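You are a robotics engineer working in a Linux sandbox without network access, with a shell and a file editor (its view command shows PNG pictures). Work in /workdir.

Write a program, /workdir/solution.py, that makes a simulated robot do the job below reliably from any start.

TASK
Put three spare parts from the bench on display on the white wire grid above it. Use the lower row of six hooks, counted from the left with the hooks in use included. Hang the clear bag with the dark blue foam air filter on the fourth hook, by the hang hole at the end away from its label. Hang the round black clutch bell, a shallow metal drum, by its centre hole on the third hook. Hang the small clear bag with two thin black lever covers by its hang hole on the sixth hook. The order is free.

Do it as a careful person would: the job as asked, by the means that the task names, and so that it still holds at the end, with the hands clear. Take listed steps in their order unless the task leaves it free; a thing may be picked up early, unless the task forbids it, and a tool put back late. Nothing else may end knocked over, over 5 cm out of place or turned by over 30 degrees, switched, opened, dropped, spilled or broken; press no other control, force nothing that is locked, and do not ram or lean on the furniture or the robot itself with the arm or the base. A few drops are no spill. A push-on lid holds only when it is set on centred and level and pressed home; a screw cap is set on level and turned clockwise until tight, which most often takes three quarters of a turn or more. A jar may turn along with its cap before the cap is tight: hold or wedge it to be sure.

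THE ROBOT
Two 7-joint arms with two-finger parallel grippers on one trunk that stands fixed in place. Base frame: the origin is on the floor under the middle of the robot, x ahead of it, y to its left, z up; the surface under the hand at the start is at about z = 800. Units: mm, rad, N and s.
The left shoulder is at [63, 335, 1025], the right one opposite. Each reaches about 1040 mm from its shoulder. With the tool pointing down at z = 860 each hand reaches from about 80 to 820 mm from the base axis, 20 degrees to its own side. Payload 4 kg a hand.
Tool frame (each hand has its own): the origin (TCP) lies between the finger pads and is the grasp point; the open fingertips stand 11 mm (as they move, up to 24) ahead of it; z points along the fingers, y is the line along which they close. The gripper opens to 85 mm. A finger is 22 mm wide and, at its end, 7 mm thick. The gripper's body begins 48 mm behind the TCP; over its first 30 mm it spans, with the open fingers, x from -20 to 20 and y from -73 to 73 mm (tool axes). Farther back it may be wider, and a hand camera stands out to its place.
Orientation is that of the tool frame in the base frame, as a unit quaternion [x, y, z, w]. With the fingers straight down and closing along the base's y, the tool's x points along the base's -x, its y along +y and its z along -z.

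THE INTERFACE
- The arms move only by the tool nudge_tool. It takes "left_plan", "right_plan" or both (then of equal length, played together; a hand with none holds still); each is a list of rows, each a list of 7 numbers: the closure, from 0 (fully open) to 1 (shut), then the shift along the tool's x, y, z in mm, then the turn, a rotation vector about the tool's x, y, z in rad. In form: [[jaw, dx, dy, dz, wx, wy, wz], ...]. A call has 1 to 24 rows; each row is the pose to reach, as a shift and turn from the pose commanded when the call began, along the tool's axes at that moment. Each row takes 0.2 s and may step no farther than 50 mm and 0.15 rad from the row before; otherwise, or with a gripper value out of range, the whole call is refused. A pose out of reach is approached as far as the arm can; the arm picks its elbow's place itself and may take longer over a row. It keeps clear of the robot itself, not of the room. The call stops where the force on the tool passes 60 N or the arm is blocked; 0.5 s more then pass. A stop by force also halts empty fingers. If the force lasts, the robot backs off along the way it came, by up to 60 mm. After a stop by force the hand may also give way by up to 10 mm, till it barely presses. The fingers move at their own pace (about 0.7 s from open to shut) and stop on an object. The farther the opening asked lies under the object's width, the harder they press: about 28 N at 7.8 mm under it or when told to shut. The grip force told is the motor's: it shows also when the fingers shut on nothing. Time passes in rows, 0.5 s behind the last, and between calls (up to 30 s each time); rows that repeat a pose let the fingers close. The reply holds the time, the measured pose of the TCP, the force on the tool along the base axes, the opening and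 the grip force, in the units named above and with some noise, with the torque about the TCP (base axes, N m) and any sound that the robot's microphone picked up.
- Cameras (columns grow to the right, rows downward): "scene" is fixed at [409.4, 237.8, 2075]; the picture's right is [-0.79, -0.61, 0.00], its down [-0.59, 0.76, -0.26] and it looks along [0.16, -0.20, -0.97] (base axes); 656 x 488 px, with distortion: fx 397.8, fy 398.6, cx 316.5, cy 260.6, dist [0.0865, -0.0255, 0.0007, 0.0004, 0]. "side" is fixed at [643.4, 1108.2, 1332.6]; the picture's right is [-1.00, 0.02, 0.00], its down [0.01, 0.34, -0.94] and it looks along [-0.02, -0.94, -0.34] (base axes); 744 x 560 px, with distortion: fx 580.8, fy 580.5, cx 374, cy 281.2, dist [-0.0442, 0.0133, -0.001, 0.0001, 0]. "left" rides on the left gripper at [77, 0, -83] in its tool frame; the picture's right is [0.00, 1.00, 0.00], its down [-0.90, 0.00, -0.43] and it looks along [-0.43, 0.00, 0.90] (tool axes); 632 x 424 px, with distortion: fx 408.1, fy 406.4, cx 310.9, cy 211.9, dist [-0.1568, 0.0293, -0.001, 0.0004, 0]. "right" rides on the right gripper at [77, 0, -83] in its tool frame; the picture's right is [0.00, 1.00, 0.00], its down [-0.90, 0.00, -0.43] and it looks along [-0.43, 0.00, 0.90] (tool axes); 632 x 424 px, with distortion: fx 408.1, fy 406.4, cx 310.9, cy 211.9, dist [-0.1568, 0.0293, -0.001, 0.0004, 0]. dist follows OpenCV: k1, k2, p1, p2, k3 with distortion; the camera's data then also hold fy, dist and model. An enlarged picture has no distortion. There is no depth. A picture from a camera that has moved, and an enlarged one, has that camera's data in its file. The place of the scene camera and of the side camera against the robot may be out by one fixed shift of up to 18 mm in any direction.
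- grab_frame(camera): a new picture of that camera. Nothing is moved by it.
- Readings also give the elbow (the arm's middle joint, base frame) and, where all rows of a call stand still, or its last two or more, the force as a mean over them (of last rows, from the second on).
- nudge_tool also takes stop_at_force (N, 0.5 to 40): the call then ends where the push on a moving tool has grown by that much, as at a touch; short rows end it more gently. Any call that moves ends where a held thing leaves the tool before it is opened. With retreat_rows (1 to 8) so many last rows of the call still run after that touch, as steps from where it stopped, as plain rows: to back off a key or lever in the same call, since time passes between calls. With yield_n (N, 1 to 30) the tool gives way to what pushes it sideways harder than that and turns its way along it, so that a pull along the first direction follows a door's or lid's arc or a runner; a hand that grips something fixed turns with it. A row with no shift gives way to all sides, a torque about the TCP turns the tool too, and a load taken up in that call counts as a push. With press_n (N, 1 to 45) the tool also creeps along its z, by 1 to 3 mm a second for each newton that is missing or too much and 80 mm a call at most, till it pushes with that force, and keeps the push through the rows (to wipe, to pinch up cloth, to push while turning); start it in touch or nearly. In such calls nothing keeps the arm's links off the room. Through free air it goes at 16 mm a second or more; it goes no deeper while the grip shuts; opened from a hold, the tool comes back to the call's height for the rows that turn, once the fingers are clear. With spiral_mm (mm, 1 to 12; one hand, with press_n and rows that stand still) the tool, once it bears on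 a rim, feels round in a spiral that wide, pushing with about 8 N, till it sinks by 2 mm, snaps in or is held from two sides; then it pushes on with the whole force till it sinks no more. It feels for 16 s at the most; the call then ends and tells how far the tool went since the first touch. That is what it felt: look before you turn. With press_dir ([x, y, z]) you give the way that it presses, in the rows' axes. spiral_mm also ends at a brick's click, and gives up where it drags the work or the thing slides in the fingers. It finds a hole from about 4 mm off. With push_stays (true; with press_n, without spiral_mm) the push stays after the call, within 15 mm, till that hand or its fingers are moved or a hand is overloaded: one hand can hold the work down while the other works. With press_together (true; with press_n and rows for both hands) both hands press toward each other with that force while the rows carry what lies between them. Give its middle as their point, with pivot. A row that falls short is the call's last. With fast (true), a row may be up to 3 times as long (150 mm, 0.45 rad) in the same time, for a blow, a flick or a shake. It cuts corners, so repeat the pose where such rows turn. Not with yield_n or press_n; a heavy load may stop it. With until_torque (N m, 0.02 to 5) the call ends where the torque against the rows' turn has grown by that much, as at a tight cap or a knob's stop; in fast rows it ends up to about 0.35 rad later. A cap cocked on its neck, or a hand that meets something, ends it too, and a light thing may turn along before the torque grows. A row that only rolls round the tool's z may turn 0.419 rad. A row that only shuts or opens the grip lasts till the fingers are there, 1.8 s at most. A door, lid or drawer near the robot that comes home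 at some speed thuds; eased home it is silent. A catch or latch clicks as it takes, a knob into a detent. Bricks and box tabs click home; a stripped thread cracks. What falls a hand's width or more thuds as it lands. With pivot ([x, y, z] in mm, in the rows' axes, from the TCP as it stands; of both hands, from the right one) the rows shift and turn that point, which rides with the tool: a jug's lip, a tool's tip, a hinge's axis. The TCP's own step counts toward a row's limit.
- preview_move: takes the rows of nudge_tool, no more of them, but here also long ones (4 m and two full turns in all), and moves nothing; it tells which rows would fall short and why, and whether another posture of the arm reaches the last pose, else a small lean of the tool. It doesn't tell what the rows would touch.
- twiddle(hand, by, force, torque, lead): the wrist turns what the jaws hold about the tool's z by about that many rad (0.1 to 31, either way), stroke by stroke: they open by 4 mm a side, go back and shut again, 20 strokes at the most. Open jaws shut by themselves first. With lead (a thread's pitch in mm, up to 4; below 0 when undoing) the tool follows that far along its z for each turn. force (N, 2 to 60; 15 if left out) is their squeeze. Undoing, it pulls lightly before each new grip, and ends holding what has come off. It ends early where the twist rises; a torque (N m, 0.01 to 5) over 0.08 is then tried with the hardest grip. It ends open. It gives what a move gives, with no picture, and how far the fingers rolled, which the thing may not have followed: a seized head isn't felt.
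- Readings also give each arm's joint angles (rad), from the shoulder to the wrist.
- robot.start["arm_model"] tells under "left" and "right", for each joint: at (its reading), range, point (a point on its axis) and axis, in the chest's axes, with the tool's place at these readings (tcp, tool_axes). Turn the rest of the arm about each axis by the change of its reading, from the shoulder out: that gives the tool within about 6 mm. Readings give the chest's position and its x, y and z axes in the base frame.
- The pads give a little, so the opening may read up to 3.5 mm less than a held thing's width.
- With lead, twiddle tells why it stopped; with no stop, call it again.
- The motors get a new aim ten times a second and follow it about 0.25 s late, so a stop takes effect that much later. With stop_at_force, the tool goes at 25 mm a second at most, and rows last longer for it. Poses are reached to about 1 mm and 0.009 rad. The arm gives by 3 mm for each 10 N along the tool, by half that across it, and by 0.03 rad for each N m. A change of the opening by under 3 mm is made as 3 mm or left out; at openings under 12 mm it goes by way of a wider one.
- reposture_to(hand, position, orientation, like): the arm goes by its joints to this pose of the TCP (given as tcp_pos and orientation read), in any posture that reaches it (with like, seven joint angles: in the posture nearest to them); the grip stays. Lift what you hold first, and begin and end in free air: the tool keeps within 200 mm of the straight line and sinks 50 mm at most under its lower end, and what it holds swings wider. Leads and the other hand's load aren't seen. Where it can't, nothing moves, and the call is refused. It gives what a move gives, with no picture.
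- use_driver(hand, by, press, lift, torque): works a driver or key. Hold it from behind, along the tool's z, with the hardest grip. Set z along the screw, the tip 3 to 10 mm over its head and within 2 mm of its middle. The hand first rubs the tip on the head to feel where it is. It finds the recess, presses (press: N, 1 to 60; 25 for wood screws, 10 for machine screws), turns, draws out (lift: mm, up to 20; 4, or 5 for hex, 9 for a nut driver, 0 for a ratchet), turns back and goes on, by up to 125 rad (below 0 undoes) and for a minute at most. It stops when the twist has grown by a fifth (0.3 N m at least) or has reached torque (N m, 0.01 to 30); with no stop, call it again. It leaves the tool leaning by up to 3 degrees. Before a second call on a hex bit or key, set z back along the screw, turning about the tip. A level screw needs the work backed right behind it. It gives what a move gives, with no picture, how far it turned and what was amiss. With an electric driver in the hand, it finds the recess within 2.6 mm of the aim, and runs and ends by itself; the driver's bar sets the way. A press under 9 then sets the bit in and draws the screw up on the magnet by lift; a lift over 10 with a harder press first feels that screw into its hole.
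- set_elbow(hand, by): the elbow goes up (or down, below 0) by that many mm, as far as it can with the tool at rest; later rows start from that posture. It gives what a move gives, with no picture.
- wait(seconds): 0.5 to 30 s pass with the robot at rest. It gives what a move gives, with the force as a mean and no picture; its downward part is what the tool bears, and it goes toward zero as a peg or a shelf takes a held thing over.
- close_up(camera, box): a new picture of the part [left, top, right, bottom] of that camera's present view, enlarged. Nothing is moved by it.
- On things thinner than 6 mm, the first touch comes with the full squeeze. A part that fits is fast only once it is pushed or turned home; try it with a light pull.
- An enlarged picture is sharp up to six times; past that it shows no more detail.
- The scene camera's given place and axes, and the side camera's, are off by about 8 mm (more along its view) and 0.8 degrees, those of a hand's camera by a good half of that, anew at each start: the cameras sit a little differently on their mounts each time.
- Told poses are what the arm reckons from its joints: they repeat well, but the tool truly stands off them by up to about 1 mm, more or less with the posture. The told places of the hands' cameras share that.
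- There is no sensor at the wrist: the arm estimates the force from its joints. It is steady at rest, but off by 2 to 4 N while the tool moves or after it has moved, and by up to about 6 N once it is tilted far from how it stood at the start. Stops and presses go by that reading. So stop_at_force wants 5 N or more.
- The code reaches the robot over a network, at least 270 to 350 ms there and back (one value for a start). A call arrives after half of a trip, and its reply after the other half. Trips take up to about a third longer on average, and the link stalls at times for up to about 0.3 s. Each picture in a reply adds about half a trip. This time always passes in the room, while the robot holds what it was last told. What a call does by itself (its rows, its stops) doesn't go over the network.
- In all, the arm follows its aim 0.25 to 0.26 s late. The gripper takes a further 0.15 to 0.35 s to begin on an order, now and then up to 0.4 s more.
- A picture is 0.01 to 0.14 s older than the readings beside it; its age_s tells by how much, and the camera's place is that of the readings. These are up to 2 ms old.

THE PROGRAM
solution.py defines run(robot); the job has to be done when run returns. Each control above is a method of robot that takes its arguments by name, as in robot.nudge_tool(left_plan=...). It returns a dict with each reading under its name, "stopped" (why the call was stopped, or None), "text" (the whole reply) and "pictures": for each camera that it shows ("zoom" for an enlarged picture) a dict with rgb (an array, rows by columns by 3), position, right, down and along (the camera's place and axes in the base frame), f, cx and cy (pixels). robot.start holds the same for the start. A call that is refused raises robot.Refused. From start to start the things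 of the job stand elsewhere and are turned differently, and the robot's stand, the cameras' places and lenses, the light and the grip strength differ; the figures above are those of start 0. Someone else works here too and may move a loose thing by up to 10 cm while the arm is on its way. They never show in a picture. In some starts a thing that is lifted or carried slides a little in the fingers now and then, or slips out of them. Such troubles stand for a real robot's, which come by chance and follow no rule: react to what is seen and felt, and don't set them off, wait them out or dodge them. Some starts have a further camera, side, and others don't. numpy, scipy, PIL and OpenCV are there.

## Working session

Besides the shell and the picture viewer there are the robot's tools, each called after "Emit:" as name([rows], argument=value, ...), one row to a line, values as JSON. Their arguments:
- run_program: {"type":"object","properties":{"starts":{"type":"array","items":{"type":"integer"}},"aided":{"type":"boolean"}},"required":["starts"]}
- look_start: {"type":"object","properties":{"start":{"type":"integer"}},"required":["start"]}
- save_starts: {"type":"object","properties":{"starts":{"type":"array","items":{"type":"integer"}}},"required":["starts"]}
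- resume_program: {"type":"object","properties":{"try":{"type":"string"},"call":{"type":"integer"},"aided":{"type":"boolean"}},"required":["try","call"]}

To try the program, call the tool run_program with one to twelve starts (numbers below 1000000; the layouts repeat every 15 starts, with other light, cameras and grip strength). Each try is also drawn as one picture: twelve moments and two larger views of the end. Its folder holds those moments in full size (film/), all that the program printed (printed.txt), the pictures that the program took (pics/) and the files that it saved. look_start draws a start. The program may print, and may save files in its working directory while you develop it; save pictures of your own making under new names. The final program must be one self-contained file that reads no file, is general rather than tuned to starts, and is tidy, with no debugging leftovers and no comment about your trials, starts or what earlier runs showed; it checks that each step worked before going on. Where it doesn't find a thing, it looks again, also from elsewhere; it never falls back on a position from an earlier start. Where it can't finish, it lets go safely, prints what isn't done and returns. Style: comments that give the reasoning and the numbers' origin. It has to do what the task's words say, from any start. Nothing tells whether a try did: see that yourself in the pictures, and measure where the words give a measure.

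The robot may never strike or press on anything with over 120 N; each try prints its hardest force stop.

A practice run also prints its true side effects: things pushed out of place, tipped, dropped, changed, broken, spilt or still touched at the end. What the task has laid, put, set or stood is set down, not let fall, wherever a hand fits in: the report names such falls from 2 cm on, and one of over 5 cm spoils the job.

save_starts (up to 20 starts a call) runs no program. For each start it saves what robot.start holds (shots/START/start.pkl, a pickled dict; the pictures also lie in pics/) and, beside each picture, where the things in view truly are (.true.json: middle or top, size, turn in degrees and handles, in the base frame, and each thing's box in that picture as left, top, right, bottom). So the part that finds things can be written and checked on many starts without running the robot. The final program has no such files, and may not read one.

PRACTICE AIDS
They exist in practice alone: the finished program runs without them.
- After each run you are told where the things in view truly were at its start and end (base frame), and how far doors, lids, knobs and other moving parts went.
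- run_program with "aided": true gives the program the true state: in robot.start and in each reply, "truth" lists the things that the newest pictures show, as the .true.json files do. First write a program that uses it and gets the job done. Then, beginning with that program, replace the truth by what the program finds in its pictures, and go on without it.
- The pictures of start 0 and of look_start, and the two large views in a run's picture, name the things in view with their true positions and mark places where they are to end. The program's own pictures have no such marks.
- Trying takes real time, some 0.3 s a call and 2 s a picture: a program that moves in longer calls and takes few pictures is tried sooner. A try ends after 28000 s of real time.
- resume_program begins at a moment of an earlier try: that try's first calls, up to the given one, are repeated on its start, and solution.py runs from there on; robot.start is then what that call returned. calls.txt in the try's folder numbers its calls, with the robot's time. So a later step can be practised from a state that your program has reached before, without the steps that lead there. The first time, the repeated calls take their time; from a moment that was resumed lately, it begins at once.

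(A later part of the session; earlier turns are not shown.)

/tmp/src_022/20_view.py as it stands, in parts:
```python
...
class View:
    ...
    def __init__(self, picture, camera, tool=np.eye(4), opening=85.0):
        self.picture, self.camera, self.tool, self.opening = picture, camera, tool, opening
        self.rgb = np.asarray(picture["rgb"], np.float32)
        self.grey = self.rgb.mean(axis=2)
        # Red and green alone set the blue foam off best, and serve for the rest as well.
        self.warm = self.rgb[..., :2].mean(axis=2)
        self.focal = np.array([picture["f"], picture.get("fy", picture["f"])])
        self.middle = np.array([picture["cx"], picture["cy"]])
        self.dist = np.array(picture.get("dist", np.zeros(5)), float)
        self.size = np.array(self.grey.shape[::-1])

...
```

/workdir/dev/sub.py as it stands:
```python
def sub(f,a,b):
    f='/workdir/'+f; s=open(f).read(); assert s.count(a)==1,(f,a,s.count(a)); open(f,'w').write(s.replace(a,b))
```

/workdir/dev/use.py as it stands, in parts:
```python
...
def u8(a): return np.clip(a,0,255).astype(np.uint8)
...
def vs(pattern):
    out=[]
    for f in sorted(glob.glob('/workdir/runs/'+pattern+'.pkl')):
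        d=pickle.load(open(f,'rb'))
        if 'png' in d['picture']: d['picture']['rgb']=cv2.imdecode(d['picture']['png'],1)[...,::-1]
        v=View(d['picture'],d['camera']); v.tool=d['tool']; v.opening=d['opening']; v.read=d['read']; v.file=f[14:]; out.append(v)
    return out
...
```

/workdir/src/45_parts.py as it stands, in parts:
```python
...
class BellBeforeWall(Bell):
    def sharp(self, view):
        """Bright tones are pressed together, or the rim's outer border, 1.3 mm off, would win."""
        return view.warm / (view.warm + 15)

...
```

```bash
cd /workdir; cat src/50*.py src/60*.py
```

```text
# ------------------------------------------------------------------ the arms

# The hand's pitch for carrying and for letting go: nearly level, so that the part is upright.
UPRIGHT = 87 * DEG


class Arm:
    """One arm with its gripper and camera."""

    # From shoulder to wrist the stretched arm is 734 mm; the wrist lies 310 mm behind the TCP.
    REACH, HAND = 715.0, 310.0

    def __init__(self, robot, side):
        self.robot, self.side = robot, side
        self.sign = 1 if side == "left" else -1
        self.shoulder = np.array([63.0, 335.0 * self.sign, 1025.0])
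        # Where the hand begins to swing up: low, yet high enough for the long bag's end to clear the bench.
        self.turning_place = pose([580, 310 * self.sign, 930], attitude(0))
        self.closure = 0.0
        self.note(robot.start)
        # Rows count from the commanded pose. Counting from the measured one would double the error.
        self.aim = self.pose
        self.first_picture = robot.start["pictures"][side]
        self.mount = self.told_mount = inv(self.pose) @ told_pose(self.first_picture)
        self.offsets = []

    def note(self, reply):
        axes = Rotation.from_quat(reply[self.side + "_orientation"]).as_matrix()
        self.pose = pose(reply[self.side + "_tcp_pos"], axes)
        self.opening = reply[self.side + "_width"]

    def arrive(self, reply, target):
        """Take in the reply to a move. Returns why the arm stopped short of the target, or None."""
        self.note(reply)
        distance, angle = gap(self.pose, target)
        # Free poses are reached to about 1 mm and 0.009 rad.
        stopped = reply["stopped"] or ("it fell short" if distance > 4 or angle > 0.04 else None)
        self.aim = self.pose if stopped else target
        return stopped

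    def view_of(self, picture):
        tool = told_pose(picture) @ inv(self.told_mount)
        # From pose to pose the camera's told place is truer than the tool's, but it stands off by
        # up to 2 mm. That changes with the posture, so the mean since the last long move is taken out.
        self.offsets.append(self.pose[:3, 3] - tool[:3, 3])
        tool = pose(np.mean(self.offsets, axis=0)) @ tool
        return View(picture, tool @ self.mount, tool, self.opening)

    def look(self):
        return self.view_of(self.robot.grab_frame(camera=self.side)["pictures"][self.side])

    def look_closely(self, points, margin=25):
        """An enlarged picture round some points."""
        view = View(self.first_picture, self.pose @ self.mount)
        pixels = view.project(points)
        low, high = pixels.min(axis=0) - margin, pixels.max(axis=0) + margin
        half = min(np.max((high - low) / view.size), 1) * view.size / 2
        middle = np.clip((low + high) / 2, half, view.size - half)
        box = [int(round(value)) for value in (*(middle - half), *(middle + half))]
        return self.view_of(self.robot.close_up(camera=self.side, box=box)["pictures"]["zoom"])

    def play(self, poses, **options):
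        """Go through the poses, one a row. Returns why the arm stopped short, or None."""
        # 20 rows of at most 0.14 rad stay under half a turn, where a rotation vector is unique.
        for first in range(0, len(poses), 20):
            batch = poses[first:first + 20]
            steps = [inv(self.aim) @ target for target in batch]
            rows = [[self.closure, *step[:3, 3].tolist(), *rotvec_of(step).tolist()] for step in steps]
            stopped = self.arrive(self.robot.nudge_tool(**{self.side + "_plan": rows}, **options), batch[-1])
            if stopped:
                return stopped
        return None

    def move(self, *targets, step=35.0, **options):
        """Go straight to each target in turn, by at most `step` mm a row."""
        poses = [self.aim]
        for target in targets:
            start = poses[-1]
            distance, angle = gap(start, target)
            count = max(1, math.ceil(distance / step), math.ceil(angle / min(0.12, step / 100)))
            spin = rotvec_of(inv(start) @ target)
            poses += [pose(start[:3, 3] + (target[:3, 3] - start[:3, 3]) * share,
                           start[:3, :3] @ turn(spin * share)) for share in np.arange(1, count + 1) / count]
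        return self.play(poses[1:], **options)

    def grip(self, opening):
        self.closure = float(np.clip(1 - opening / 85, 0, 1))
        self.play([self.aim] * 2)

    def holds(self):
        """Whether something is between the fingers, once they have had time to shut."""
        if self.closure < 1:
            return False
        self.grip(0)
        return self.opening > 5

    def wrist(self, target):
        """The wrist's place from the shoulder."""
        return place(target, -self.HAND * Z) - self.shoulder

    def reaches(self, target):
        return np.linalg.norm(self.wrist(target)) <= self.REACH

    def within_reach(self, target):
        """The pose, drawn level toward the shoulder if the arm would fall short of it."""
        wrist = self.wrist(target)
        share = math.sqrt(max(self.REACH ** 2 - wrist[2] ** 2, 0)) / np.linalg.norm(wrist[:2])
        return pose(min(share - 1, 0) * wrist * [1, 1, 0]) @ target

    def points_down(self):
        return self.pose[2, 2] < -math.cos(55 * DEG)

    def over_bench(self, target):
        """Go to a pose with the fingers down. Returns why the arm stopped short, or None.

        This goes by the joints: along rows the posture drifts, even into joint limits. The elbow is
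        kept 50 degrees out, so that the wrist stays bent when the hand is raised toward the wall.
        """
        if not self.points_down():
            self.move(self.turning_place)
        x, y, _ = self.wrist(target)
        bearing = self.sign * math.atan2(y, x)
        roll = np.clip(wrap(bearing - self.sign * heading_of(target) - 0.7), -2.9, 2.9)
        try:
            reply = self.robot.reposture_to(
                hand=self.side, position=target[:3, 3].tolist(),
                orientation=Rotation.from_matrix(target[:3, :3]).as_quat().tolist(),
                like=[-0.6 - bearing, 0.9, -1.2, 1.5, 0.85, 1.4, float(roll)])
        except self.robot.Refused:
            return self.move(target)
        self.offsets = []
        return self.arrive(reply, target)

    def before_grid(self, target):
        """Go to a pose that faces the wall. Setting out from one place, it always ends in the same posture."""
        if self.points_down() and self.aim is not self.turning_place:
            self.over_bench(self.turning_place)
        self.offsets = []
        return self.move(target)

    def park(self):
        """Out to the arm's own side, clear of the other arm and of the work."""
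        return self.over_bench(pose([380, 480 * self.sign, 1100], attitude(0)))


def find_camera(arm):
    """Calibrate the hand's camera, before a second background if the fingers hardly show."""
    arm.mount, share = calibrate(arm.first_picture, arm.told_mount)
    if share < 0.7:
        arm.park()
        arm.mount, share = calibrate(arm.look().picture, arm.told_mount)
    if share < 0.5:
        raise Trouble(f"the {arm.side} camera could not be calibrated")


# ------------------------------------------------------------------ finding the hooks

HOOK = Hook()


def facing_tip(bend, pitch, tip_in_tool):
    """The pose of the raised hand that has the hook's tip at the given place in the tool's frame."""
    axes = attitude(0, pitch)
    return pose(bend + TIP - axes @ np.array(tip_in_tool, float), axes)


def stand_off(bend):
    """Where the hand waits before a hook; even the long bag swings clear of everything there."""
    return pose(bend + TIP + [-170, 0, 15], attitude(0, UPRIGHT))


def survey_row(arms, free):
    """Rough places of the six hooks, from pictures taken along the wall."""
    views = []
    # Steps unlike the hooks' pitch, and two heights, keep different hooks from lining up.
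    for places in ([(0, 1190), (110, 1240), (220, 1190), (330, 1240), (440, 1190)],
                   [(55, 1260), (165, 1170), (275, 1260), (385, 1170), (490, 1260)]):
        for arm in arms.values():
            for aside, z in places:
                arm.before_grid(pose([700, 80 + aside * arm.sign, z], attitude(0, 78 * DEG)))
                views.append(arm.look())
            arm.park()
        bends = find_row(views, free)
        if bends is not None:
            return bends
    raise Trouble("the row of hooks was not found")


def measure_hook(arm, part, rough):
    """The bend of a hook, measured in the posture in which the part will meet it.

    The arm's own error of up to 2 mm changes with the posture; this way it cancels.
    """
    for sideways in (1.0, 0.7):
        arm.before_grid(stand_off(rough))
        views = []
        for tip in ([45, 80 * sideways, 110], [45, -80 * sideways, 110]):
            arm.move(facing_tip(rough, part.meet, tip))
            views.append(arm.look_closely(rough + [TIP - 35 * X, 70 * X], margin=40))
        where = HOOK.best_shift(views, pose(rough), twists(x=(-36, 36, 2), y=(-6, 6, 1), z=(-6, 6, 1)), 1.2)
        bend, views = where[:3, 3], []
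        for tip in ([50, 55 * sideways, 50], [15, 0, 60], [50, -55 * sideways, 50], [58, 0, 40]):
            arm.move(facing_tip(bend, part.meet, tip))
            views.append(arm.look_closely(bend + [TIP, 0 * X, 35 * X]))
        where = HOOK.best_shift(views, where, twists(x=(-4, 4, 0.5), y=(-3, 3, 0.5), z=(-3, 3, 0.5)), 0.6)
        where, share = HOOK.fit(views, where, [2, 2, 2, 0.003, 0.003, 0.005], (8, 6, 5))
        arm.move(stand_off(bend))
        if share > 0.47:
            return where[:3, 3]
    raise Trouble("its hook was not seen clearly")


# ------------------------------------------------------------------ finding a part

# How far over its grasp the hand looks at a part, and how far it first lifts it.
HOVER, LIFT = 165.0, 75.0


def spot(arm, part, handled):
    """The part's pose if it lies in the camera's present view, else None."""
    fit = part.fit_fallen if handled else part.fit_lying
    view = arm.look()
    results = [fit(view, guess) for guess in part.candidates(view) if part.has_colour(view, guess)]
    results = [(where, share) for where, share in results if share > 0.5 and part.in_view(view, where)]
    for where, _ in sorted(results, key=lambda result: -result[1])[:2]:
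        where, share = fit(arm.look_closely(place(where, part.extent)), where)
        if share > 0.6:
            # A round part counts as heading away from the shoulder, the way in which the hand can lean.
            x, y, _ = where[:3, 3] - arm.shoulder
            spin = math.atan2(y, x) - heading_of(where) if part.is_round else 0
            return where @ pose(axes=turn(Z * spin))
    return None


def search(arm, part, hint):
    """Look for the part all over the arm's side of the bench, beginning where it was last."""
    # A picture takes in about 300 by 600 mm; the later spots lie between and round the first four.
    spots = [(600, 280), (400, 280), (400, -50), (600, -50), (500, 480), (500, 120),
             (330, 120), (330, 480), (800, 280), (800, 0), (800, 500), (450, -250)]
    spots = [(x, y * arm.sign) for x, y in spots]
    if hint is not None:
        spots = sorted(spots + [hint[:2]], key=lambda spot: np.linalg.norm(spot - hint[:2]))
    for x, y in spots:
        # Raised by 15 degrees, the camera has the spot in the clear part of its view.
        # Raised by 40, it sees up to the wall while the hand keeps away from the hooks.
        look = pose([x, y, 1130], attitude(0, 15 * DEG)) if x < 700 else pose([720, y, 1100], attitude(0, 40 * DEG))
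        arm.over_bench(arm.within_reach(look))
        where = spot(arm, part, hint is not None)
        if where is not None:
            return where
    raise Trouble("it was not found on the bench")


def settled(where):
    """The pose without its tilt, if that is within the 2 degrees by which a fit may be out."""
    return where if where[2, 2] < math.cos(2 * DEG) else pose(where[:3, 3], turn(Z * heading_of(where)))


def grasp_on(part, lean=0.0):
    """The hand in the part's frame as its open fingers touch down, with the camera toward the hole."""
    # A leaning finger touches with its rear corner, 11 mm off its middle. That corner goes to the grasp.
    tips = pose([part.grasp + 20 * math.sin(lean), 0, part.floor + 11 * math.sin(lean)], attitude(0, lean))
    return tips @ pose(-fingertip(part.gape) * Z)


def choose_grasp(arm, part, where):
    """The square grasp, or one that leans back as far as it must to reach a part near the wall."""
    half_turn = pose(axes=turn(Z * math.pi))
    leaning = [way @ grasp_on(part, lean * DEG) for lean in range(5, 46, 5) for way in (np.eye(4), half_turn)]
    for grasp in [grasp_on(part)] + leaning:
        if arm.reaches(where @ pose(50 * Z) @ grasp):
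            return grasp
    raise Trouble("it lies out of reach")


def hover_over(arm, part, where, handled):
    """Bring the hand over the part till two looks agree, since it may be moved meanwhile."""
    for _ in range(5):
        arm.over_bench(arm.within_reach(settled(where) @ choose_grasp(arm, part, where) @ pose(-HOVER * Z)))
        before, where = where, spot(arm, part, handled)
        if where is None:
            break
        distance, angle = gap(before, where)
        if distance < 25 and angle < 0.25:
            return settled(where)
    raise Trouble("it was no longer where it had been seen")


def still_there(arm, part, where):
    """The refined pose, provided that the part still lies as it did."""
    view = arm.look()
    where = part.best_shift([view], where, twists(x=(-4, 4, 1), y=(-4, 4, 1)), 1.5)
    where, share = part.fit([view], where, [2, 2, 3, 0.04, 0.04, 0.03], (6, 4, 3))
    if share < SURE:
        raise Trouble("it no longer lay under the hand")
    return settled(where)


# ------------------------------------------------------------------ picking a part up

def pick(arm, part, where, grasp):
    """Grasp the part and lift it. Returns its pose in the hand."""
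    arm.closure = 1 - part.gape / 85
    # The fingertips stop 25 mm over the top of the part for a last look.
    if arm.move(where @ pose((part.rest - part.floor + 25) * Z) @ grasp, stop_at_force=15):
        raise Trouble("the hand did not get to it")
    where = still_there(arm, part, where)
    # The grip is only as deep as the bag's seam lets it be, so the depth is felt, not reckoned.
    arm.move(where @ pose(22 * Z) @ grasp, step=15)
    touched = arm.move(where @ pose(-14 * Z) @ grasp, step=8, stop_at_force=6)
    if not touched or (inv(where) @ arm.pose)[2, 3] > grasp[2, 3] + 6:
        raise Trouble("the fingers did not get down beside it")
    where = still_there(arm, part, where)
    # The tips swing forward as they shut.
    swing = fingertip(part.width) - fingertip(part.gape)
    arm.move(pose((swing + part.spare) * where[:3, 2]) @ arm.aim)
    arm.grip(0)
    check_grip(arm, part)
    arm.move(arm.within_reach(pose(LIFT * Z) @ arm.aim), step=20)
    # The pads centre the part and set it square.
    return inv(pose((swing + max(part.spare, 0)) * Z) @ grasp)


def check_grip(arm, part):
    if abs(arm.opening - part.width) > 4:
        raise Trouble("it was not in the fingers")


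def look_in_hand(arm, part, held):
    """The part's present pose in the hand, or None if it does not show clearly."""
    view = arm.look()
    check_grip(arm, part)
    where, share = part.fit_held(view, view.tool @ held)
    return inv(view.tool) @ where if share > SURE else None


def see_in_hand(arm, part, held):
    for _ in range(2):
        seen = look_in_hand(arm, part, held)
        if seen is not None:
            return seen
    raise Trouble("it was not seen clearly in the hand")


def check_depth(arm, part, held):
    """The grip is only 7 to 14 mm deep. A part that has sunk in it is better set down than carried on."""
    seen = look_in_hand(arm, part, held)
    # Before something dark the outline may not show; the look before the white wall is still to come.
    if seen is not None and (seen - held)[2] @ [part.grasp, 0, 0, 1] > 3:
        raise Trouble("it slid toward the fingertips")


def carry(arm, part, held):
    """Take the part to the turning place flat and low, so that if it slips out it lands as it lay."""
    check_depth(arm, part, held)
    arm.over_bench(arm.turning_place)
    check_depth(arm, part, held)


def let_go(arm, part):
    """Free the hand after a setback. What it still holds is first set down at its home."""
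    if arm.holds():
        down = part.home @ grasp_on(part)
        height = np.clip(arm.pose[2, 3] - down[2, 3], LIFT, HOVER) if arm.points_down() else LIFT
        arm.over_bench(arm.within_reach(pose(height * Z) @ down))
        arm.move(pose(-12 * Z) @ down, step=8, stop_at_force=6)
    arm.grip(part.gape)
    if arm.pose[2, 3] < BENCH + HOVER:
        arm.move(pose(40 * Z) @ arm.aim, arm.within_reach(pose(40 * Z) @ arm.aim @ pose(-100 * Z)))
    arm.grip(85)


# ------------------------------------------------------------------ hanging a part up

# The hole is led this far past the bend, well onto the level wire.
DEPTH = 34.0


def threaded(part, bend, depth):
    """The part's pose with its hole `depth` mm past the bend, the wire amid its bore."""
    axes = turn(-Y * np.interp(depth, [0, 22], [part.meet, UPRIGHT]))
    up, _, out = (WIRE @ axes).T
    within = up[np.abs(out + depth) <= part.bore]
    height = (within.min() + within.max()) / 2 if len(within) else up[0]
    return pose(bend + axes @ ([height, 0, -depth] - part.hole), axes)


def hand_for(part, bend, held, depth):
    """The hand that has the hole on the wire at that depth. Of the part's turn only the pitch is undone."""
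    target = threaded(part, bend, depth)
    pivot = math.atan2(held[2, 0], held[0, 0])
    axes = target[:3, :3] @ attitude(0) @ turn(Y * pivot)
    return pose(place(target, part.hole) - axes @ place(held, part.hole), axes)


def wire_in_hole(part, where, bend):
    """How far the wire passes beside the hole's middle, and how far its tip has come through."""
    wire = place(inv(where), bend + WIRE) - part.hole
    return np.linalg.norm(wire, axis=1).min(), wire[0, 2] + part.bore


def line_up(arm, part, bend, held, depth):
    """Bring the hole before the tip, anew whenever the part has slid on the way."""
    for _ in range(4):
        arm.move(hand_for(part, bend, held, depth), step=15)
        before, held = held, see_in_hand(arm, part, held)
        if np.linalg.norm(place(before, part.hole) - place(held, part.hole)) < 2.5:
            break
    return held


def thread(arm, part, bend, held):
    """Lead the hole over the hook's tip as far as the bend. Returns the part's pose in the hand."""
    clear = -np.linalg.norm(TIP) - part.bore - 10
    depths = np.arange(clear + 3, 0.1, 1.5)
    if arm.before_grid(hand_for(part, bend, held, clear - 15)):
        raise Trouble("it did not get to the grid")
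    held = see_in_hand(arm, part, held)
    # After a miss it is aimed alike once more, as the part may have slid; then round about.
    for up, aside in ((0, 0), (0, 0), (-2, 0), (2, 0), (0, -2), (0, 2)):
        aimed = bend + attitude(0, part.meet) @ [up, aside, 0]
        held = line_up(arm, part, aimed, held, clear)
        way = [hand_for(part, aimed, held, depth) for depth in depths]
        arm.move(*way, step=4, stop_at_force=8)
        reached = np.argmin([gap(arm.pose, step)[0] for step in way])
        held = see_in_hand(arm, part, held)
        beside, through = wire_in_hole(part, arm.pose @ held, aimed)
        if beside < part.play + 1.5 and through > 6:
            return aimed, held
        arm.move(*way[reached::-1], step=4)
    raise Trouble("its hole did not go over the hook")


def hang(arm, part, bend, held):
    """Raise the part to its hook and leave it there."""
    bend, held = thread(arm, part, bend, held)
    way = [hand_for(part, bend, held, depth) for depth in np.arange(2, DEPTH + 1, 2)]
    # The part is set down on the wire before the fingers open.
    arm.move(*way, pose(-part.play * Z) @ way[-1], step=5, stop_at_force=12)
    # Opened wider, the fingers would catch the inside of the bell as they leave.
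    arm.grip(part.width + 14)


def back_off(arm):
    arm.move(arm.aim @ pose(-30 * Z), step=8)


def hangs(arm, part, bend):
    """Whether the part is seen to hang on the wire by its hole."""
    for tip in ([50, 0, 130], [20, 0, 190]):
        arm.move(facing_tip(bend, 70 * DEG, tip))
        arm.grip(85)
        view = arm.look()
        where = pose(bend + DEPTH * X - part.play * Z, turn(-Y * 90 * DEG)) @ pose(-part.hole)
        shifts = twists(x=(-4, 4, 2), y=(-8, 8, 2), z=(-30, 40, 5), rz=(-4 * DEG, 4 * DEG, 2 * DEG))
        where = part.best_shift([view], where, shifts, 2.5)
        where, share = part.fit([view], where, [3, 3, 10, 0.1, 0.1, 0.05])
        if share > 0.55 and wire_in_hole(part, where, bend)[0] < part.play + 5:
            return True
    return False


def display(arm, part, rough):
    """Get one part from the bench onto its hook, starting over after each setback."""
    bend = None
    for _ in range(15):
        if bend is None:
            bend = measure_hook(arm, part, rough)
        where = search(arm, part, part.last_near)
        if part.home is None:
            part.home = pose([*where[:2, 3], BENCH + part.rest], turn(Z * heading_of(where)))
        try:
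            where = hover_over(arm, part, where, part.last_near is not None)
            grasp = choose_grasp(arm, part, where)
            held = pick(arm, part, where, grasp)
            if grasp[2, 2] > -0.999:
                # It will hang askew, and has to clear what lies on the way home.
                arm.move(arm.aim @ pose(-120 * Z), step=20)
                raise Trouble("it has to be fetched back first")
            if where[2, 2] > 0.999 and where[2, 3] < BENCH + part.rest + 8:
                part.home = where
            carry(arm, part, held)
            hang(arm, part, bend, held)
        except Trouble as trouble:
            print(f"{part.name}: {trouble}")
        if np.linalg.norm(arm.pose[:3, 3] - bend) < 130:
            back_off(arm)
            # Even a part that slipped out may have been on the wire by then.
            hung = not arm.holds() and hangs(arm, part, bend)
            arm.move(stand_off(bend))
            if hung:
                return
            bend = None
        let_go(arm, part)
        part.last_near = arm.pose[:3, 3]
    raise Trouble("it kept getting away")


def take_turn(arm, part, row):
    """Display a part and clear the arm away. Returns whether the part hangs."""
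    try:
        display(arm, part, row[part.hook - 1])
        print(f"{part.name}: seen hanging on hook {part.hook}")
        return True
    except Trouble as trouble:
        print(f"{part.name}: {trouble}")
        return False
    finally:
        arm.park()


def run(robot):
    arms = {side: Arm(robot, side) for side in ("left", "right")}
    parts = [Filter(), Bell(), Covers()]
    try:
        for arm in arms.values():
            find_camera(arm)
        arms["right"].park()
        row = survey_row(arms, [part.hook for part in parts])
        # A part that fails gets a second turn, when the others are no longer in its way.
        for _ in range(2):
            parts = [part for part in parts if not take_turn(arms[part.side], part, row)]
    except Trouble as trouble:
        print(trouble)
    for part in parts:
        print(f"NOT DONE: {part.name} is not on hook {part.hook}")
```

```bash
cd /workdir; ls dev runs; cat dev/dbg.py dev/mk.sh dev/use.py dev/evalshare.py dev/stats.py dev/lg.sh
```

```text
dev:
ba.py
cal006.pkl
dbg.py
evalshare.py
evalspot.py
exp1.py
exp2.py
exp3.py
exp4.py
exp5.py
fing.py
fk.py
hookshape.py
lg.sh
lib0.py
lib1.py
mk.sh
path.py
shape.py
shares.py
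stats.py
sub.py
use.py
vis.py

runs:
002_start1
003_start0
004_start0
005_start0
006_start0
006_start3
006_start6
006_start8
007_start0
007_start6
008_start0
009_start6
010_start6
012_start0
012_start1
012_start6
013_start10
013_start11
013_start12
013_start13
013_start14
013_start2
013_start3
013_start4
013_start5
013_start7
013_start8
013_start9
014_start11
014_start12
014_start15
014_start17
014_start21
014_start22
014_start23
014_start26
014_start27
014_start3
015_start105
015_start106
015_start107
015_start108
015_start109
015_start110
015_start111
015_start112
015_start113
015_start114
015_start115
015_start116
016_start105
017_start112
018_start105
019_start112
020_start105
021_start6
022_start105
022_start112
022_start117
022_start118
022_start119
022_start120
022_start121
022_start122
022_start123
022_start124
022_start27
022_start3
023_start0
024_start0
025_start121
025_start2
025_start3
026_start2

# ---- development only
import pickle, builtins, time, functools, traceback
_n=[0]; _log=open('log.txt','w'); _last={}; _stack=[]
np.set_printoptions(linewidth=250,suppress=True,precision=1)
def log(*a): print(' '*len(_stack)+' '.join(str(x) for x in a),file=_log,flush=True)
def P(m): return f"{m[:3,3]}{rotvec_of(m)/DEG}"
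def show(x):
    if isinstance(x,np.ndarray) and x.shape==(4,4): return P(x)
    if isinstance(x,(tuple,list)): return '('+', '.join(show(y) for y in x)+')'
    if isinstance(x,(float,np.floating)): return f'{x:.3g}'
    return str(x)
def truth(part):
    k={'Filter':'air','Covers':'lever','Bell':'clutch'}[type(part).__name__]
    t=[x for x in _last.get('truth') or [] if x['name'].startswith(k)]
    return t[0] if t else None
_note=Arm.note
def note(self,r): _note(self,r); _last.update(r)
Arm.note=note
_vo=Arm.view_of
def view_of(self,p):
    v=_vo(self,p); _n[0]+=1; name=f"v{_n[0]:03d}_{_stack[0] if _stack else ''}_{_stack[-1] if _stack else ''}"
    q={k:x for k,x in p.items() if k!='rgb'}; q['png']=cv2.imencode('.jpg',np.asarray(p['rgb'])[...,::-1],[1,97,cv2.IMWRITE_JPEG_SAMPLING_FACTOR,cv2.IMWRITE_JPEG_SAMPLING_FACTOR_444])[1]
    pickle.dump(dict(picture=q,camera=v.camera,tool=v.tool,opening=v.opening,read={k:x for k,x in _last.items() if k not in('pictures','text')}),open(name+'.pkl','wb'))
    log('pic',name); return v
Arm.view_of=view_of
_arr=Arm.arrive
def arrive(self,r,t):
    s=_arr(self,r,t); log('.',self.side[0],'t',r['t'],t[:3,3],'e',self.pose[:3,3]-t[:3,3],'F',r[self.side+'_ft_force'],'w',self.opening,'q',' '.join(f'{q:.2f}' for q in r[self.side+'_joint angles']),(s or '')[:75],[l for l in r['text'].split('\n') if 'sound' in l or 'hear' in l] or ''); return s
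Arm.arrive=arrive
_mv=Arm.move
def move(self,*a,**k):
    import sys
    if sys._getframe(1).f_code.co_name=='over_bench' and self.points_down(): log('REFUSED',P(self.aim),P(a[0]))
    return _mv(self,*a,**k)
Arm.move=move
def traced(name):
    f=globals()[name]
    def g(*a,**k):
        part=[x for x in a if isinstance(x,Part)]
        _stack.append(type(part[0]).__name__ if part and not _stack else name); t0=time.process_time()
        try: r=f(*a,**k)
        except Exception as e:
            log('EXC',name,repr(e)); raise
        finally: _stack.pop()
        extra=''
        if part and truth(part[0]):
            t=truth(part[0]); extra=f"TRUE {t['centre']} yaw {t['yaw']+90} tilt {t.get('tilt')}"
            if name=='look_in_hand': extra=f"TRUE in hand {place(inv(a[0].pose),t['centre'])} tilt {t.get('tilt')}"
        if name=='look_in_hand' and r is not None: extra=f"hole {place(r,part[0].hole)} turn {rotvec_of(pose(axes=attitude(0))@r)/DEG} "+extra; log('= see_in_hand',r[:3,3],extra)
        else: log('=',name,show(r),extra,f'cpu {time.process_time()-t0:.1f}')
        return r
    globals()[name]=g
for _f in 'calibrate find_row survey_row measure_hook spot search still_there hover_over pick look_in_hand carry wire_in_hole thread let_go hang hangs display'.split(): traced(_f)
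_fit=Shape.fit
def fit(self,views,guess,*a,**k):
    r=_fit(self,views,guess,*a,**k); log('fit',type(self).__name__,P(r[0]),f'share {r[1]:.2f}','moved',P(inv(guess)@r[0])); return r
Shape.fit=fit
cd /workdir && cat src/*.py dev/dbg.py > solution.py && python3 -c "import ast;ast.parse(open('solution.py').read())"
import glob, os, sys, time
exec(''.join(open(f).read() for f in sorted(glob.glob('/workdir/src/[1-4]*.py'))))
sys.path.insert(0,"/workdir/dev")
from vis import load, pk, montage, save, stretch
import pickle, json
np.set_printoptions(linewidth=200,suppress=True,precision=2)
def toolpose(r,h): return pose(r[h+'_tcp_pos'],Rotation.from_quat(r[h+'_orientation']).as_matrix())
NOM=pose([76.6,0,-83.1],Rotation.from_matrix(np.array([[0,1,0],[-.9037,0,-.4282],[-.4282,0,.9037]]).T).as_matrix())
_c={}
def mount(run,h):
    if (run,h) not in _c:
        ps=[p for p in pk(f'{run}/x*.pkl') if 'dist' in p and np.linalg.norm(p['position']-p['read'][h+'_tcp_pos'])<135 and p['rgb'].shape[0]==424]
        ms=np.array([inv(toolpose(p['read'],h))@told_pose(p) for p in ps])
        told=pose(np.median(ms[:,:3,3],0),Rotation.from_matrix(ms[:,:3,:3]).mean().as_matrix())
        _c[run,h]=told,calibrate(load(f'{run}/pics/000_{h}.png'),told)[0]
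    return _c[run,h]
def views(run,name,h):
    out=[]; told,true=mount(run,h)
    for p in pk(f'{run}/x*_{name}.pkl'):
        v=View(p,told_pose(p)@inv(told)@true); v.tool=told_pose(p)@inv(told); v.read=p['read']; v.opening=p['read'][h+'_width']; out.append(v)
    return out
def u8(a): return np.clip(a,0,255).astype(np.uint8)
def tpose(t): return pose(t['centre'],turn(Z*(t['yaw']+90)*DEG))
def tr(r,name): return [x for x in r['truth'] if x['name'].startswith(name)][0]
def dots(v,pts,S=2,col=(255,0,0),im=None,r=1):
    if im is None: im=cv2.resize(u8(v.rgb),None,fx=S,fy=S,interpolation=cv2.INTER_CUBIC)
    for u in np.reshape(pts,(-1,2)): cv2.circle(im,tuple(int(k) for k in (u+.5)*S),r,col,-1)
    return im
def vs(pattern):
    out=[]
    for f in sorted(glob.glob('/workdir/runs/'+pattern+'.pkl')):
        d=pickle.load(open(f,'rb'))
        if 'png' in d['picture']: d['picture']['rgb']=cv2.imdecode(d['picture']['png'],1)[...,::-1]
        v=View(d['picture'],d['camera']); v.tool=d['tool']; v.opening=d['opening']; v.read=d['read']; v.file=f[14:]; out.append(v)
    return out
def in_tool(v):
    w=View(v.picture,inv(v.tool)@v.camera); w.tool=np.eye(4); w.opening=v.opening; w.file=v.file; w.read=v.read; return w
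exec(open('/workdir/dev/use.py').read())
import collections,re
rng=np.random.default_rng(0)
R=collections.defaultdict(list); runs=sys.argv[1]
for p,key in((Filter(),'air'),(Covers(),'lever'),(Bell(),'clutch')):
  for kind in('still_there','spot','see_in_hand'):
    for v in vs(f'{runs}/v*_{type(p).__name__}_{kind}'):
        try: t=tr(v.read,key)
        except IndexError: continue
        g=tpose(t) if key!='clutch' else pose(t['centre'])
        if kind=='see_in_hand':
            if abs(v.opening-p.width)>4: continue
            g=v.tool@pose(place(inv(v.tool),t['centre'])*[1,0,1],attitude(0))
        elif not v.inside(v.project(g[:3,3]),40): continue
        k=kind+('' if 'dist' in v.picture else 'Z')
        for shift in(0,rng.uniform(12,90)):
            a=rng.uniform(0,6.28) if rng.random()<.5 and kind!='see_in_hand' else rng.choice([0,3.14])
            w=g@pose([shift*np.cos(a),shift*np.sin(a),0])
            if kind=='still_there':
                w=p.best_shift([v],w,twists(x=(-4,4,1),y=(-4,4,1)),1.5); w,s=p.fit([v],w,[2,2,2,0.02,0.02,0.03],(6,4,3))
            elif kind=='spot': w,s=p.fit_lying(v,w)
            else: w,s=p.fit_held(v,w)
            err=np.linalg.norm((w[:3,3]-g[:3,3])[:2 if kind!='see_in_hand' else 3])
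            if shift and err<6: continue
            R[key,k,'false' if shift else 'true'].append((s,v.file,err,shift))
H=Hook()
for d in sorted(glob.glob('/workdir/runs/'+runs)):
    bends=[np.array(x.split(),float) for x in re.findall(r'= measure_hook \[(.*?)\]',open(d+'/log.txt').read())]
    for b,n in zip(bends,('Filter','Bell','Covers')):
        V=vs(f'{d[14:]}/v*_{n}_measure_hook')[2:6]
        for sh in (0,rng.uniform(4,12)):
            w,s=H.fit(V,pose(b+sh*unit(rng.normal(size=3))),[2,2,2,.003,.003,.005],(8,6,5)); err=np.linalg.norm(w[:3,3]-b)
            if sh and err<2: continue
            R['hook','','false' if sh else 'true'].append((s,V[0].file,err,sh))
for k in sorted(R):
    r=sorted(R[k],reverse=k[2]=='false')
    print(k,len(r),'median %.2f'%r[len(r)//2][0],' '.join(f"{x[0]:.2f}({x[1].split('_start')[1][:7]} e{x[2]:.0f})" for x in r[:3]))
import re,sys,glob,numpy as np
np.set_printoptions(linewidth=220,suppress=True,precision=1)
for pat in sys.argv[1:]:
  for d in sorted(glob.glob(f'/workdir/runs/{pat}'),key=lambda s:int(s.split('start')[1])):
    out=[];part=None;cur=None;fit=None
    for l in open(d+'/log.txt'):
        m=re.search(r'pic v\d+_(\w+?)_(\w+)',l)
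        if m:
            if m[1]!=part and m[1] in('Filter','Bell','Covers'): part=m[1]; cur=dict(n=part[0],holes=[],thr=[],exc=[],ms=1,q6=9,F=0); out.append(cur)
        if not cur: continue
        m=re.search(r'fit (\w+) .*share (\S+)',l)
        if m:
            fit=float(m[2]) if m[1]=='Hook' or fit is None else max(fit,float(m[2]))
            if m[1]=='Hook': cur.setdefault('hook',[]).append(fit)
        if ' pic ' in l: fit=None
        if re.search(r'= (see_in_hand|still_there|hangs True|spot \[)',l) and fit is not None: cur['ms']=min(cur['ms'],fit)
        m=re.search(r'= see_in_hand \[(.*?)\]',l)
        if m:
            h=np.array(m[1].split(),float)[[0,2]]
            if not cur['holes'] or np.abs(h-cur['holes'][-1]).max()>1: cur['holes'].append(h)
        m=re.search(r'^   = wire_in_hole \((\S+), (\S+)\)',l)
        if m: cur['thr'].append(f'{float(m[1]):.1f}/{float(m[2]):.0f}')
        m=re.search(r'F \[(.*?)\] w \S+ q ((?:\S+ ){7})',l)
        if m: cur['q6']=min(cur['q6'],abs(float(m[2].split()[5]))); cur['F']=max(cur['F'],np.linalg.norm(np.array(m[1].split(','),float)))
        if 'left the tool' in l: m=re.search(r'\[(.*?)\] e \[(.*?)\]',l); cur['exc'].append('DROP'+str((np.array(m[1].split(),float)+np.array(m[2].split(),float)).round()))
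        elif 'stopped' in l and float(re.search(r't \S+ \[(.*?)\]',l)[1].split()[2])>900: cur['exc'].append('STOP'+re.search(r'e (\[.*?\])',l)[1])
        if 'EXC still' in l: cur['exc'].append('moved')
        if 'REFUSED' in l: cur['exc'].append('REFUSED')
        if 'EXC pick' in l and 'slid' in l: cur['exc'].append('slid')
        if 'EXC see_in' in l and 'clearly' in l: cur['exc'].append('unclear')
        if 'EXC thread' in l and 'over the hook' in l: cur['exc'].append('MISS')
    print(d.split('/')[-1][4:],' | '.join(f"{c['n']} h{','.join(map(str,c.get('hook',[])))} s{c['ms']} q{c['q6']} F{c['F']:.0f} {''.join(map(str,c['holes']))} {' '.join(c['thr'])} {' '.join(c['exc'])}".replace('  ',' ') for c in out))
# usage: lg.sh run  -> condensed log
grep -v "pic v\|^ *fit \|calibrate" /workdir/runs/$1/log.txt | awk '/^ *\. /{ if ($0 ~ /stopped|sound|hear/) print; next} {print}' | cut -c1-${2:-200}
```

```bash
cd /workdir; cat > /tmp/a.py <<'E'
exec(open('/workdir/dev/use.py').read())
V=vs('025_start3/v045*'); v=V[0]; print(v.file, v.read.get('truth') and [ (t['name'],t['centre'],t['yaw'],t.get('tilt')) for t in v.read['truth'] if t['name'].startswith('air')])
ims=[u8(v.rgb)]+[np.dstack([u8(v.rgb[...,k]*1.5)]*3) for k in range(3)]
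im=np.vstack([np.hstack(ims[:2]),np.hstack(ims[2:])])
cv2.imwrite('/tmp/a.png',im[...,::-1])
E
python3 /tmp/a.py
```

```text
025_start3/v045_Filter_spot.pkl [('air filter pack', [845.0, 207.0, 828.0], -89.0, 12)]
```

View /tmp/a.png

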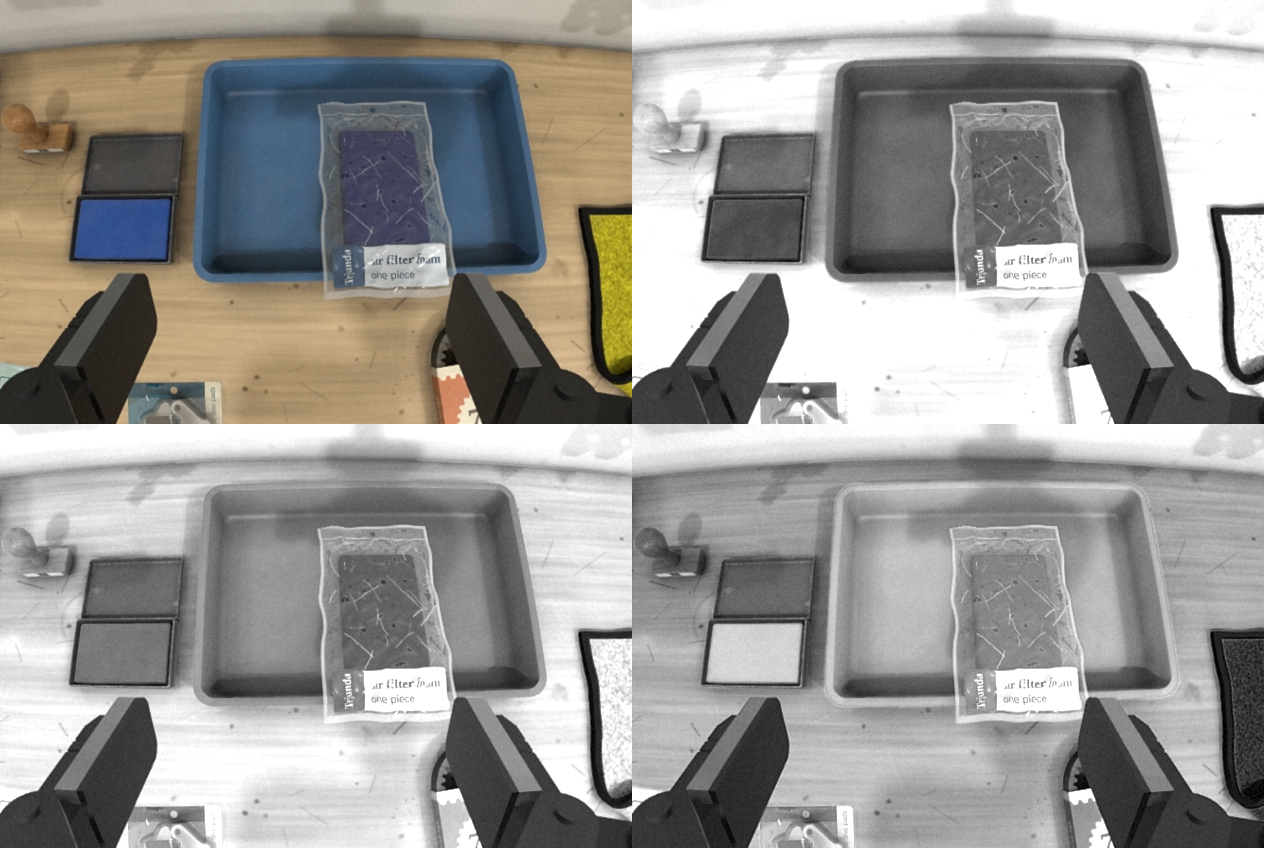

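```bash
cd /workdir; (time python3 dev/evalshare.py '014_*') 2>&1 | tail -30; nproc
```

```text
('air', 'see_in_hand', 'false') 29 median 0.54 0.80(12/v024 e11) 0.69(17/v023 e48) 0.69(12/v026 e32)
('air', 'see_in_hand', 'true') 31 median 0.97 0.83(22/v025 e1) 0.83(22/v024 e2) 0.86(22/v023 e1)
('air', 'spot', 'false') 25 median 0.24 0.76(17/v019 e8) 0.75(26/v017 e7) 0.63(17/v017 e17)
('air', 'spot', 'true') 26 median 0.95 0.92(26/v024 e2) 0.92(27/v025 e1) 0.92(11/v019 e1)
('air', 'spotZ', 'false') 26 median 0.30 0.56(27/v030 e17) 0.46(23/v020 e25) 0.42(12/v018 e65)
('air', 'spotZ', 'true') 26 median 0.91 0.83(26/v023 e3) 0.86(23/v018 e2) 0.89(27/v018 e1)
('air', 'still_there', 'false') 20 median 0.38 0.67(17/v022 e36) 0.66(21/v021 e32) 0.62(17/v021 e86)
('air', 'still_there', 'true') 20 median 0.90 0.84(26/v027 e0) 0.87(17/v022 e1) 0.87(23/v021 e1)
('clutch', 'see_in_hand', 'false') 23 median 0.00 0.62(11/v041 e10) 0.53(27/v052 e7) 0.35(3/v066_ e29)
('clutch', 'see_in_hand', 'true') 32 median 1.00 0.96(17/v040 e1) 0.97(21/v041 e1) 0.97(23/v042 e2)
('clutch', 'spot', 'false') 30 median 0.10 0.63(17/v035 e8) 0.59(15/v036 e7) 0.31(12/v034 e53)
('clutch', 'spot', 'true') 31 median 1.00 0.88(21/v033 e1) 0.90(27/v045 e2) 0.95(12/v034 e1)
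('clutch', 'spotZ', 'false') 29 median 0.09 0.21(3/v037_ e65) 0.18(26/v042 e70) 0.14(3/v060_ e53)
('clutch', 'spotZ', 'true') 30 median 1.00 1.00(11/v035 e2) 1.00(11/v037 e1) 1.00(12/v035 e3)
('clutch', 'still_there', 'false') 29 median 0.09 0.38(3/v058_ e9) 0.26(3/v038_ e59) 0.25(11/v039 e44)
('clutch', 'still_there', 'true') 29 median 1.00 0.08(15/v038 e1) 0.95(21/v038 e1) 0.96(27/v049 e0)
('hook', '', 'false') 30 median 0.06 0.26(26/v034 e9) 0.24(26/v013 e5) 0.22(27/v013 e8)
('hook', '', 'true') 30 median 0.92 0.71(22/v029 e0) 0.74(27/v057 e0) 0.77(26/v013 e0)
('lever', 'see_in_hand', 'false') 27 median 0.41 0.65(11/v061 e33) 0.62(22/v060 e32) 0.58(11/v058 e26)
('lever', 'see_in_hand', 'true') 31 median 0.97 0.94(22/v059 e1) 0.95(23/v067 e1) 0.95(3/v083_ e1)
('lever', 'spot', 'false') 23 median 0.34 0.59(12/v051 e10) 0.59(15/v056 e16) 0.53(23/v059 e10)
('lever', 'spot', 'true') 26 median 0.90 0.00(27/v061 e1) 0.00(3/v075_ e0) 0.71(23/v051 e10)
('lever', 'spotZ', 'false') 22 median 0.23 0.69(3/v077_ e24) 0.60(22/v053 e20) 0.52(23/v062 e40)
('lever', 'spotZ', 'true') 22 median 0.91 0.69(3/v077_ e2) 0.84(22/v053 e2) 0.85(26/v058 e2)
('lever', 'still_there', 'false') 22 median 0.20 0.51(3/v080_ e23) 0.36(22/v056 e34) 0.36(22/v057 e39)
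('lever', 'still_there', 'true') 22 median 0.95 0.82(3/v080_ e1) 0.86(17/v055 e1) 0.86(17/v056 e1)

real	1m19.029s
user	1m17.737s
sys	0m1.007s
2
```

```bash
cd /workdir; cat > /tmp/e.py <<'E'
exec(open('dev/sub.py').read())
sub('src/20_view.py','''        # Red and green alone set the blue foam off best, and serve for the rest as well.
        self.warm = self.rgb[..., :2].mean(axis=2)
''','''        # In green alone all three parts are darker than the wood, the wall, the blue tray and the cloth.
        self.green = np.ascontiguousarray(self.rgb[..., 1])
''')
import re
for f in ('src/30_shapes.py','src/45_parts.py'):
    s=open(f).read(); open(f,'w').write(s.replace('view.warm','view.green'))
E
python3 /tmp/e.py; grep -n "warm" src/*.py;  python3 dev/evalshare.py '014_*' 2>&1 | tail -30
```

```text
('air', 'see_in_hand', 'false') 29 median 0.53 0.80(12/v024 e11) 0.70(17/v023 e48) 0.70(23/v025 e32)
('air', 'see_in_hand', 'true') 31 median 0.97 0.83(22/v025 e1) 0.83(22/v024 e2) 0.86(22/v023 e1)
('air', 'spot', 'false') 25 median 0.23 0.76(17/v019 e8) 0.75(26/v017 e7) 0.64(17/v017 e18)
('air', 'spot', 'true') 26 median 0.94 0.89(21/v017 e1) 0.90(22/v019 e1) 0.91(26/v024 e2)
('air', 'spotZ', 'false') 26 median 0.29 0.57(27/v030 e18) 0.42(23/v020 e25) 0.42(3/v020_ e30)
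('air', 'spotZ', 'true') 26 median 0.91 0.66(21/v018 e1) 0.77(26/v023 e3) 0.85(23/v018 e2)
('air', 'still_there', 'false') 20 median 0.37 0.66(21/v021 e32) 0.63(17/v022 e36) 0.62(26/v026 e39)
('air', 'still_there', 'true') 20 median 0.88 0.80(26/v027 e1) 0.84(17/v022 e1) 0.84(23/v021 e1)
('clutch', 'see_in_hand', 'false') 23 median 0.00 0.62(11/v041 e10) 0.44(27/v052 e9) 0.25(15/v046 e29)
('clutch', 'see_in_hand', 'true') 32 median 1.00 0.85(23/v043 e0) 0.91(17/v041 e1) 0.96(11/v042 e1)
('clutch', 'spot', 'false') 30 median 0.11 0.60(17/v035 e8) 0.59(15/v036 e7) 0.31(12/v034 e53)
('clutch', 'spot', 'true') 31 median 1.00 0.86(21/v033 e1) 0.90(27/v045 e3) 0.93(12/v034 e2)
('clutch', 'spotZ', 'false') 29 median 0.08 0.19(26/v042 e70) 0.16(11/v037 e62) 0.13(23/v037 e54)
('clutch', 'spotZ', 'true') 30 median 1.00 1.00(11/v035 e2) 1.00(11/v037 e1) 1.00(12/v035 e3)
('clutch', 'still_there', 'false') 29 median 0.11 0.35(11/v039 e44) 0.31(3/v038_ e57) 0.29(3/v058_ e10)
('clutch', 'still_there', 'true') 29 median 1.00 0.07(15/v038 e2) 0.95(21/v038 e1) 0.95(27/v049 e0)
('hook', '', 'false') 30 median 0.06 0.30(11/v013 e12) 0.23(26/v034 e9) 0.22(27/v013 e8)
('hook', '', 'true') 30 median 0.92 0.71(22/v029 e0) 0.74(27/v057 e0) 0.77(26/v013 e0)
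('lever', 'see_in_hand', 'false') 27 median 0.41 0.66(11/v061 e33) 0.58(11/v058 e27) 0.57(12/v059 e23)
('lever', 'see_in_hand', 'true') 31 median 0.97 0.94(22/v059 e1) 0.95(23/v067 e1) 0.95(3/v083_ e1)
('lever', 'spot', 'false') 23 median 0.34 0.59(15/v056 e19) 0.56(11/v052 e19) 0.56(12/v051 e10)
('lever', 'spot', 'true') 26 median 0.89 0.00(27/v061 e3) 0.00(3/v075_ e0) 0.64(23/v051 e10)
('lever', 'spotZ', 'false') 22 median 0.24 0.65(3/v077_ e24) 0.57(22/v053 e20) 0.49(23/v062 e40)
('lever', 'spotZ', 'true') 22 median 0.90 0.71(3/v077_ e3) 0.82(22/v053 e2) 0.84(3/v079_ e1)
('lever', 'still_there', 'false') 22 median 0.22 0.52(3/v080_ e23) 0.34(22/v056 e34) 0.33(21/v056 e38)
('lever', 'still_there', 'true') 22 median 0.95 0.80(3/v080_ e1) 0.84(17/v055 e1) 0.84(3/v081_ e1)
```

```bash
cd /workdir; cat > /tmp/e.py <<'E'
exec(open('dev/sub.py').read())
sub('src/20_view.py','''        # In green alone all three parts are darker than the wood, the wall, the blue tray and the cloth.
        self.green = np.ascontiguousarray(self.rgb[..., 1])
''','''        # The blue foam and the black parts stand out in red from the wood, and in green from the tray.
        self.tone = self.rgb[..., :2].max(axis=2)
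''')
import re
for f in ('src/30_shapes.py','src/45_parts.py'):
    s=open(f).read(); open(f,'w').write(s.replace('view.green','view.tone'))
E
python3 /tmp/e.py; grep -n "warm" src/*.py;  python3 dev/evalshare.py '014_*' 2>&1 | tail -30
```

```text
('air', 'see_in_hand', 'false') 29 median 0.52 0.78(12/v024 e11) 0.69(17/v023 e47) 0.69(23/v025 e31)
('air', 'see_in_hand', 'true') 31 median 0.98 0.83(22/v025 e1) 0.83(22/v024 e2) 0.86(22/v023 e1)
('air', 'spot', 'false') 25 median 0.26 0.75(26/v017 e7) 0.75(17/v019 e7) 0.61(12/v017 e12)
('air', 'spot', 'true') 26 median 0.96 0.92(26/v024 e2) 0.92(21/v019 e1) 0.92(21/v017 e1)
('air', 'spotZ', 'false') 26 median 0.33 0.55(27/v030 e17) 0.47(23/v020 e25) 0.44(27/v020 e42)
('air', 'spotZ', 'true') 26 median 0.93 0.84(26/v023 e3) 0.86(23/v018 e2) 0.89(21/v020 e1)
('air', 'still_there', 'false') 20 median 0.39 0.68(17/v022 e36) 0.66(21/v021 e32) 0.66(17/v021 e86)
('air', 'still_there', 'true') 20 median 0.90 0.84(26/v027 e1) 0.88(12/v022 e0) 0.88(12/v021 e1)
('clutch', 'see_in_hand', 'false') 23 median 0.06 0.61(11/v041 e10) 0.52(27/v052 e8) 0.33(3/v066_ e29)
('clutch', 'see_in_hand', 'true') 32 median 1.00 0.90(23/v043 e0) 0.96(15/v045 e0) 0.96(17/v040 e1)
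('clutch', 'spot', 'false') 30 median 0.10 0.66(17/v035 e7) 0.60(15/v036 e7) 0.36(12/v034 e52)
('clutch', 'spot', 'true') 31 median 1.00 0.93(27/v045 e2) 0.93(12/v034 e1) 0.94(21/v033 e1)
('clutch', 'spotZ', 'false') 29 median 0.09 0.18(3/v050_ e7) 0.16(3/v037_ e66) 0.15(22/v035 e66)
('clutch', 'spotZ', 'true') 30 median 1.00 1.00(11/v035 e2) 1.00(11/v037 e1) 1.00(12/v035 e3)
('clutch', 'still_there', 'false') 29 median 0.10 0.55(3/v058_ e7) 0.32(11/v039 e44) 0.26(3/v038_ e59)
('clutch', 'still_there', 'true') 29 median 1.00 0.08(15/v038 e1) 0.95(21/v038 e1) 0.96(27/v049 e0)
('hook', '', 'false') 30 median 0.08 0.30(11/v013 e12) 0.25(26/v034 e9) 0.22(26/v013 e5)
('hook', '', 'true') 30 median 0.91 0.73(22/v029 e0) 0.74(27/v057 e0) 0.76(26/v013 e0)
('lever', 'see_in_hand', 'false') 27 median 0.41 0.66(11/v061 e33) 0.59(22/v060 e32) 0.58(11/v058 e27)
('lever', 'see_in_hand', 'true') 31 median 0.97 0.94(22/v059 e1) 0.95(23/v067 e1) 0.95(27/v069 e1)
('lever', 'spot', 'false') 23 median 0.34 0.59(15/v056 e19) 0.58(12/v051 e11) 0.51(23/v059 e10)
('lever', 'spot', 'true') 26 median 0.90 0.00(27/v061 e0) 0.00(3/v075_ e0) 0.71(23/v051 e10)
('lever', 'spotZ', 'false') 22 median 0.23 0.69(3/v077_ e24) 0.59(22/v053 e20) 0.52(23/v062 e40)
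('lever', 'spotZ', 'true') 22 median 0.92 0.70(3/v077_ e2) 0.86(22/v053 e2) 0.87(26/v058 e3)
('lever', 'still_there', 'false') 22 median 0.22 0.51(3/v080_ e23) 0.37(22/v056 e35) 0.33(22/v057 e39)
('lever', 'still_there', 'true') 22 median 0.95 0.85(3/v080_ e1) 0.85(17/v055 e1) 0.89(17/v056 e1)
```

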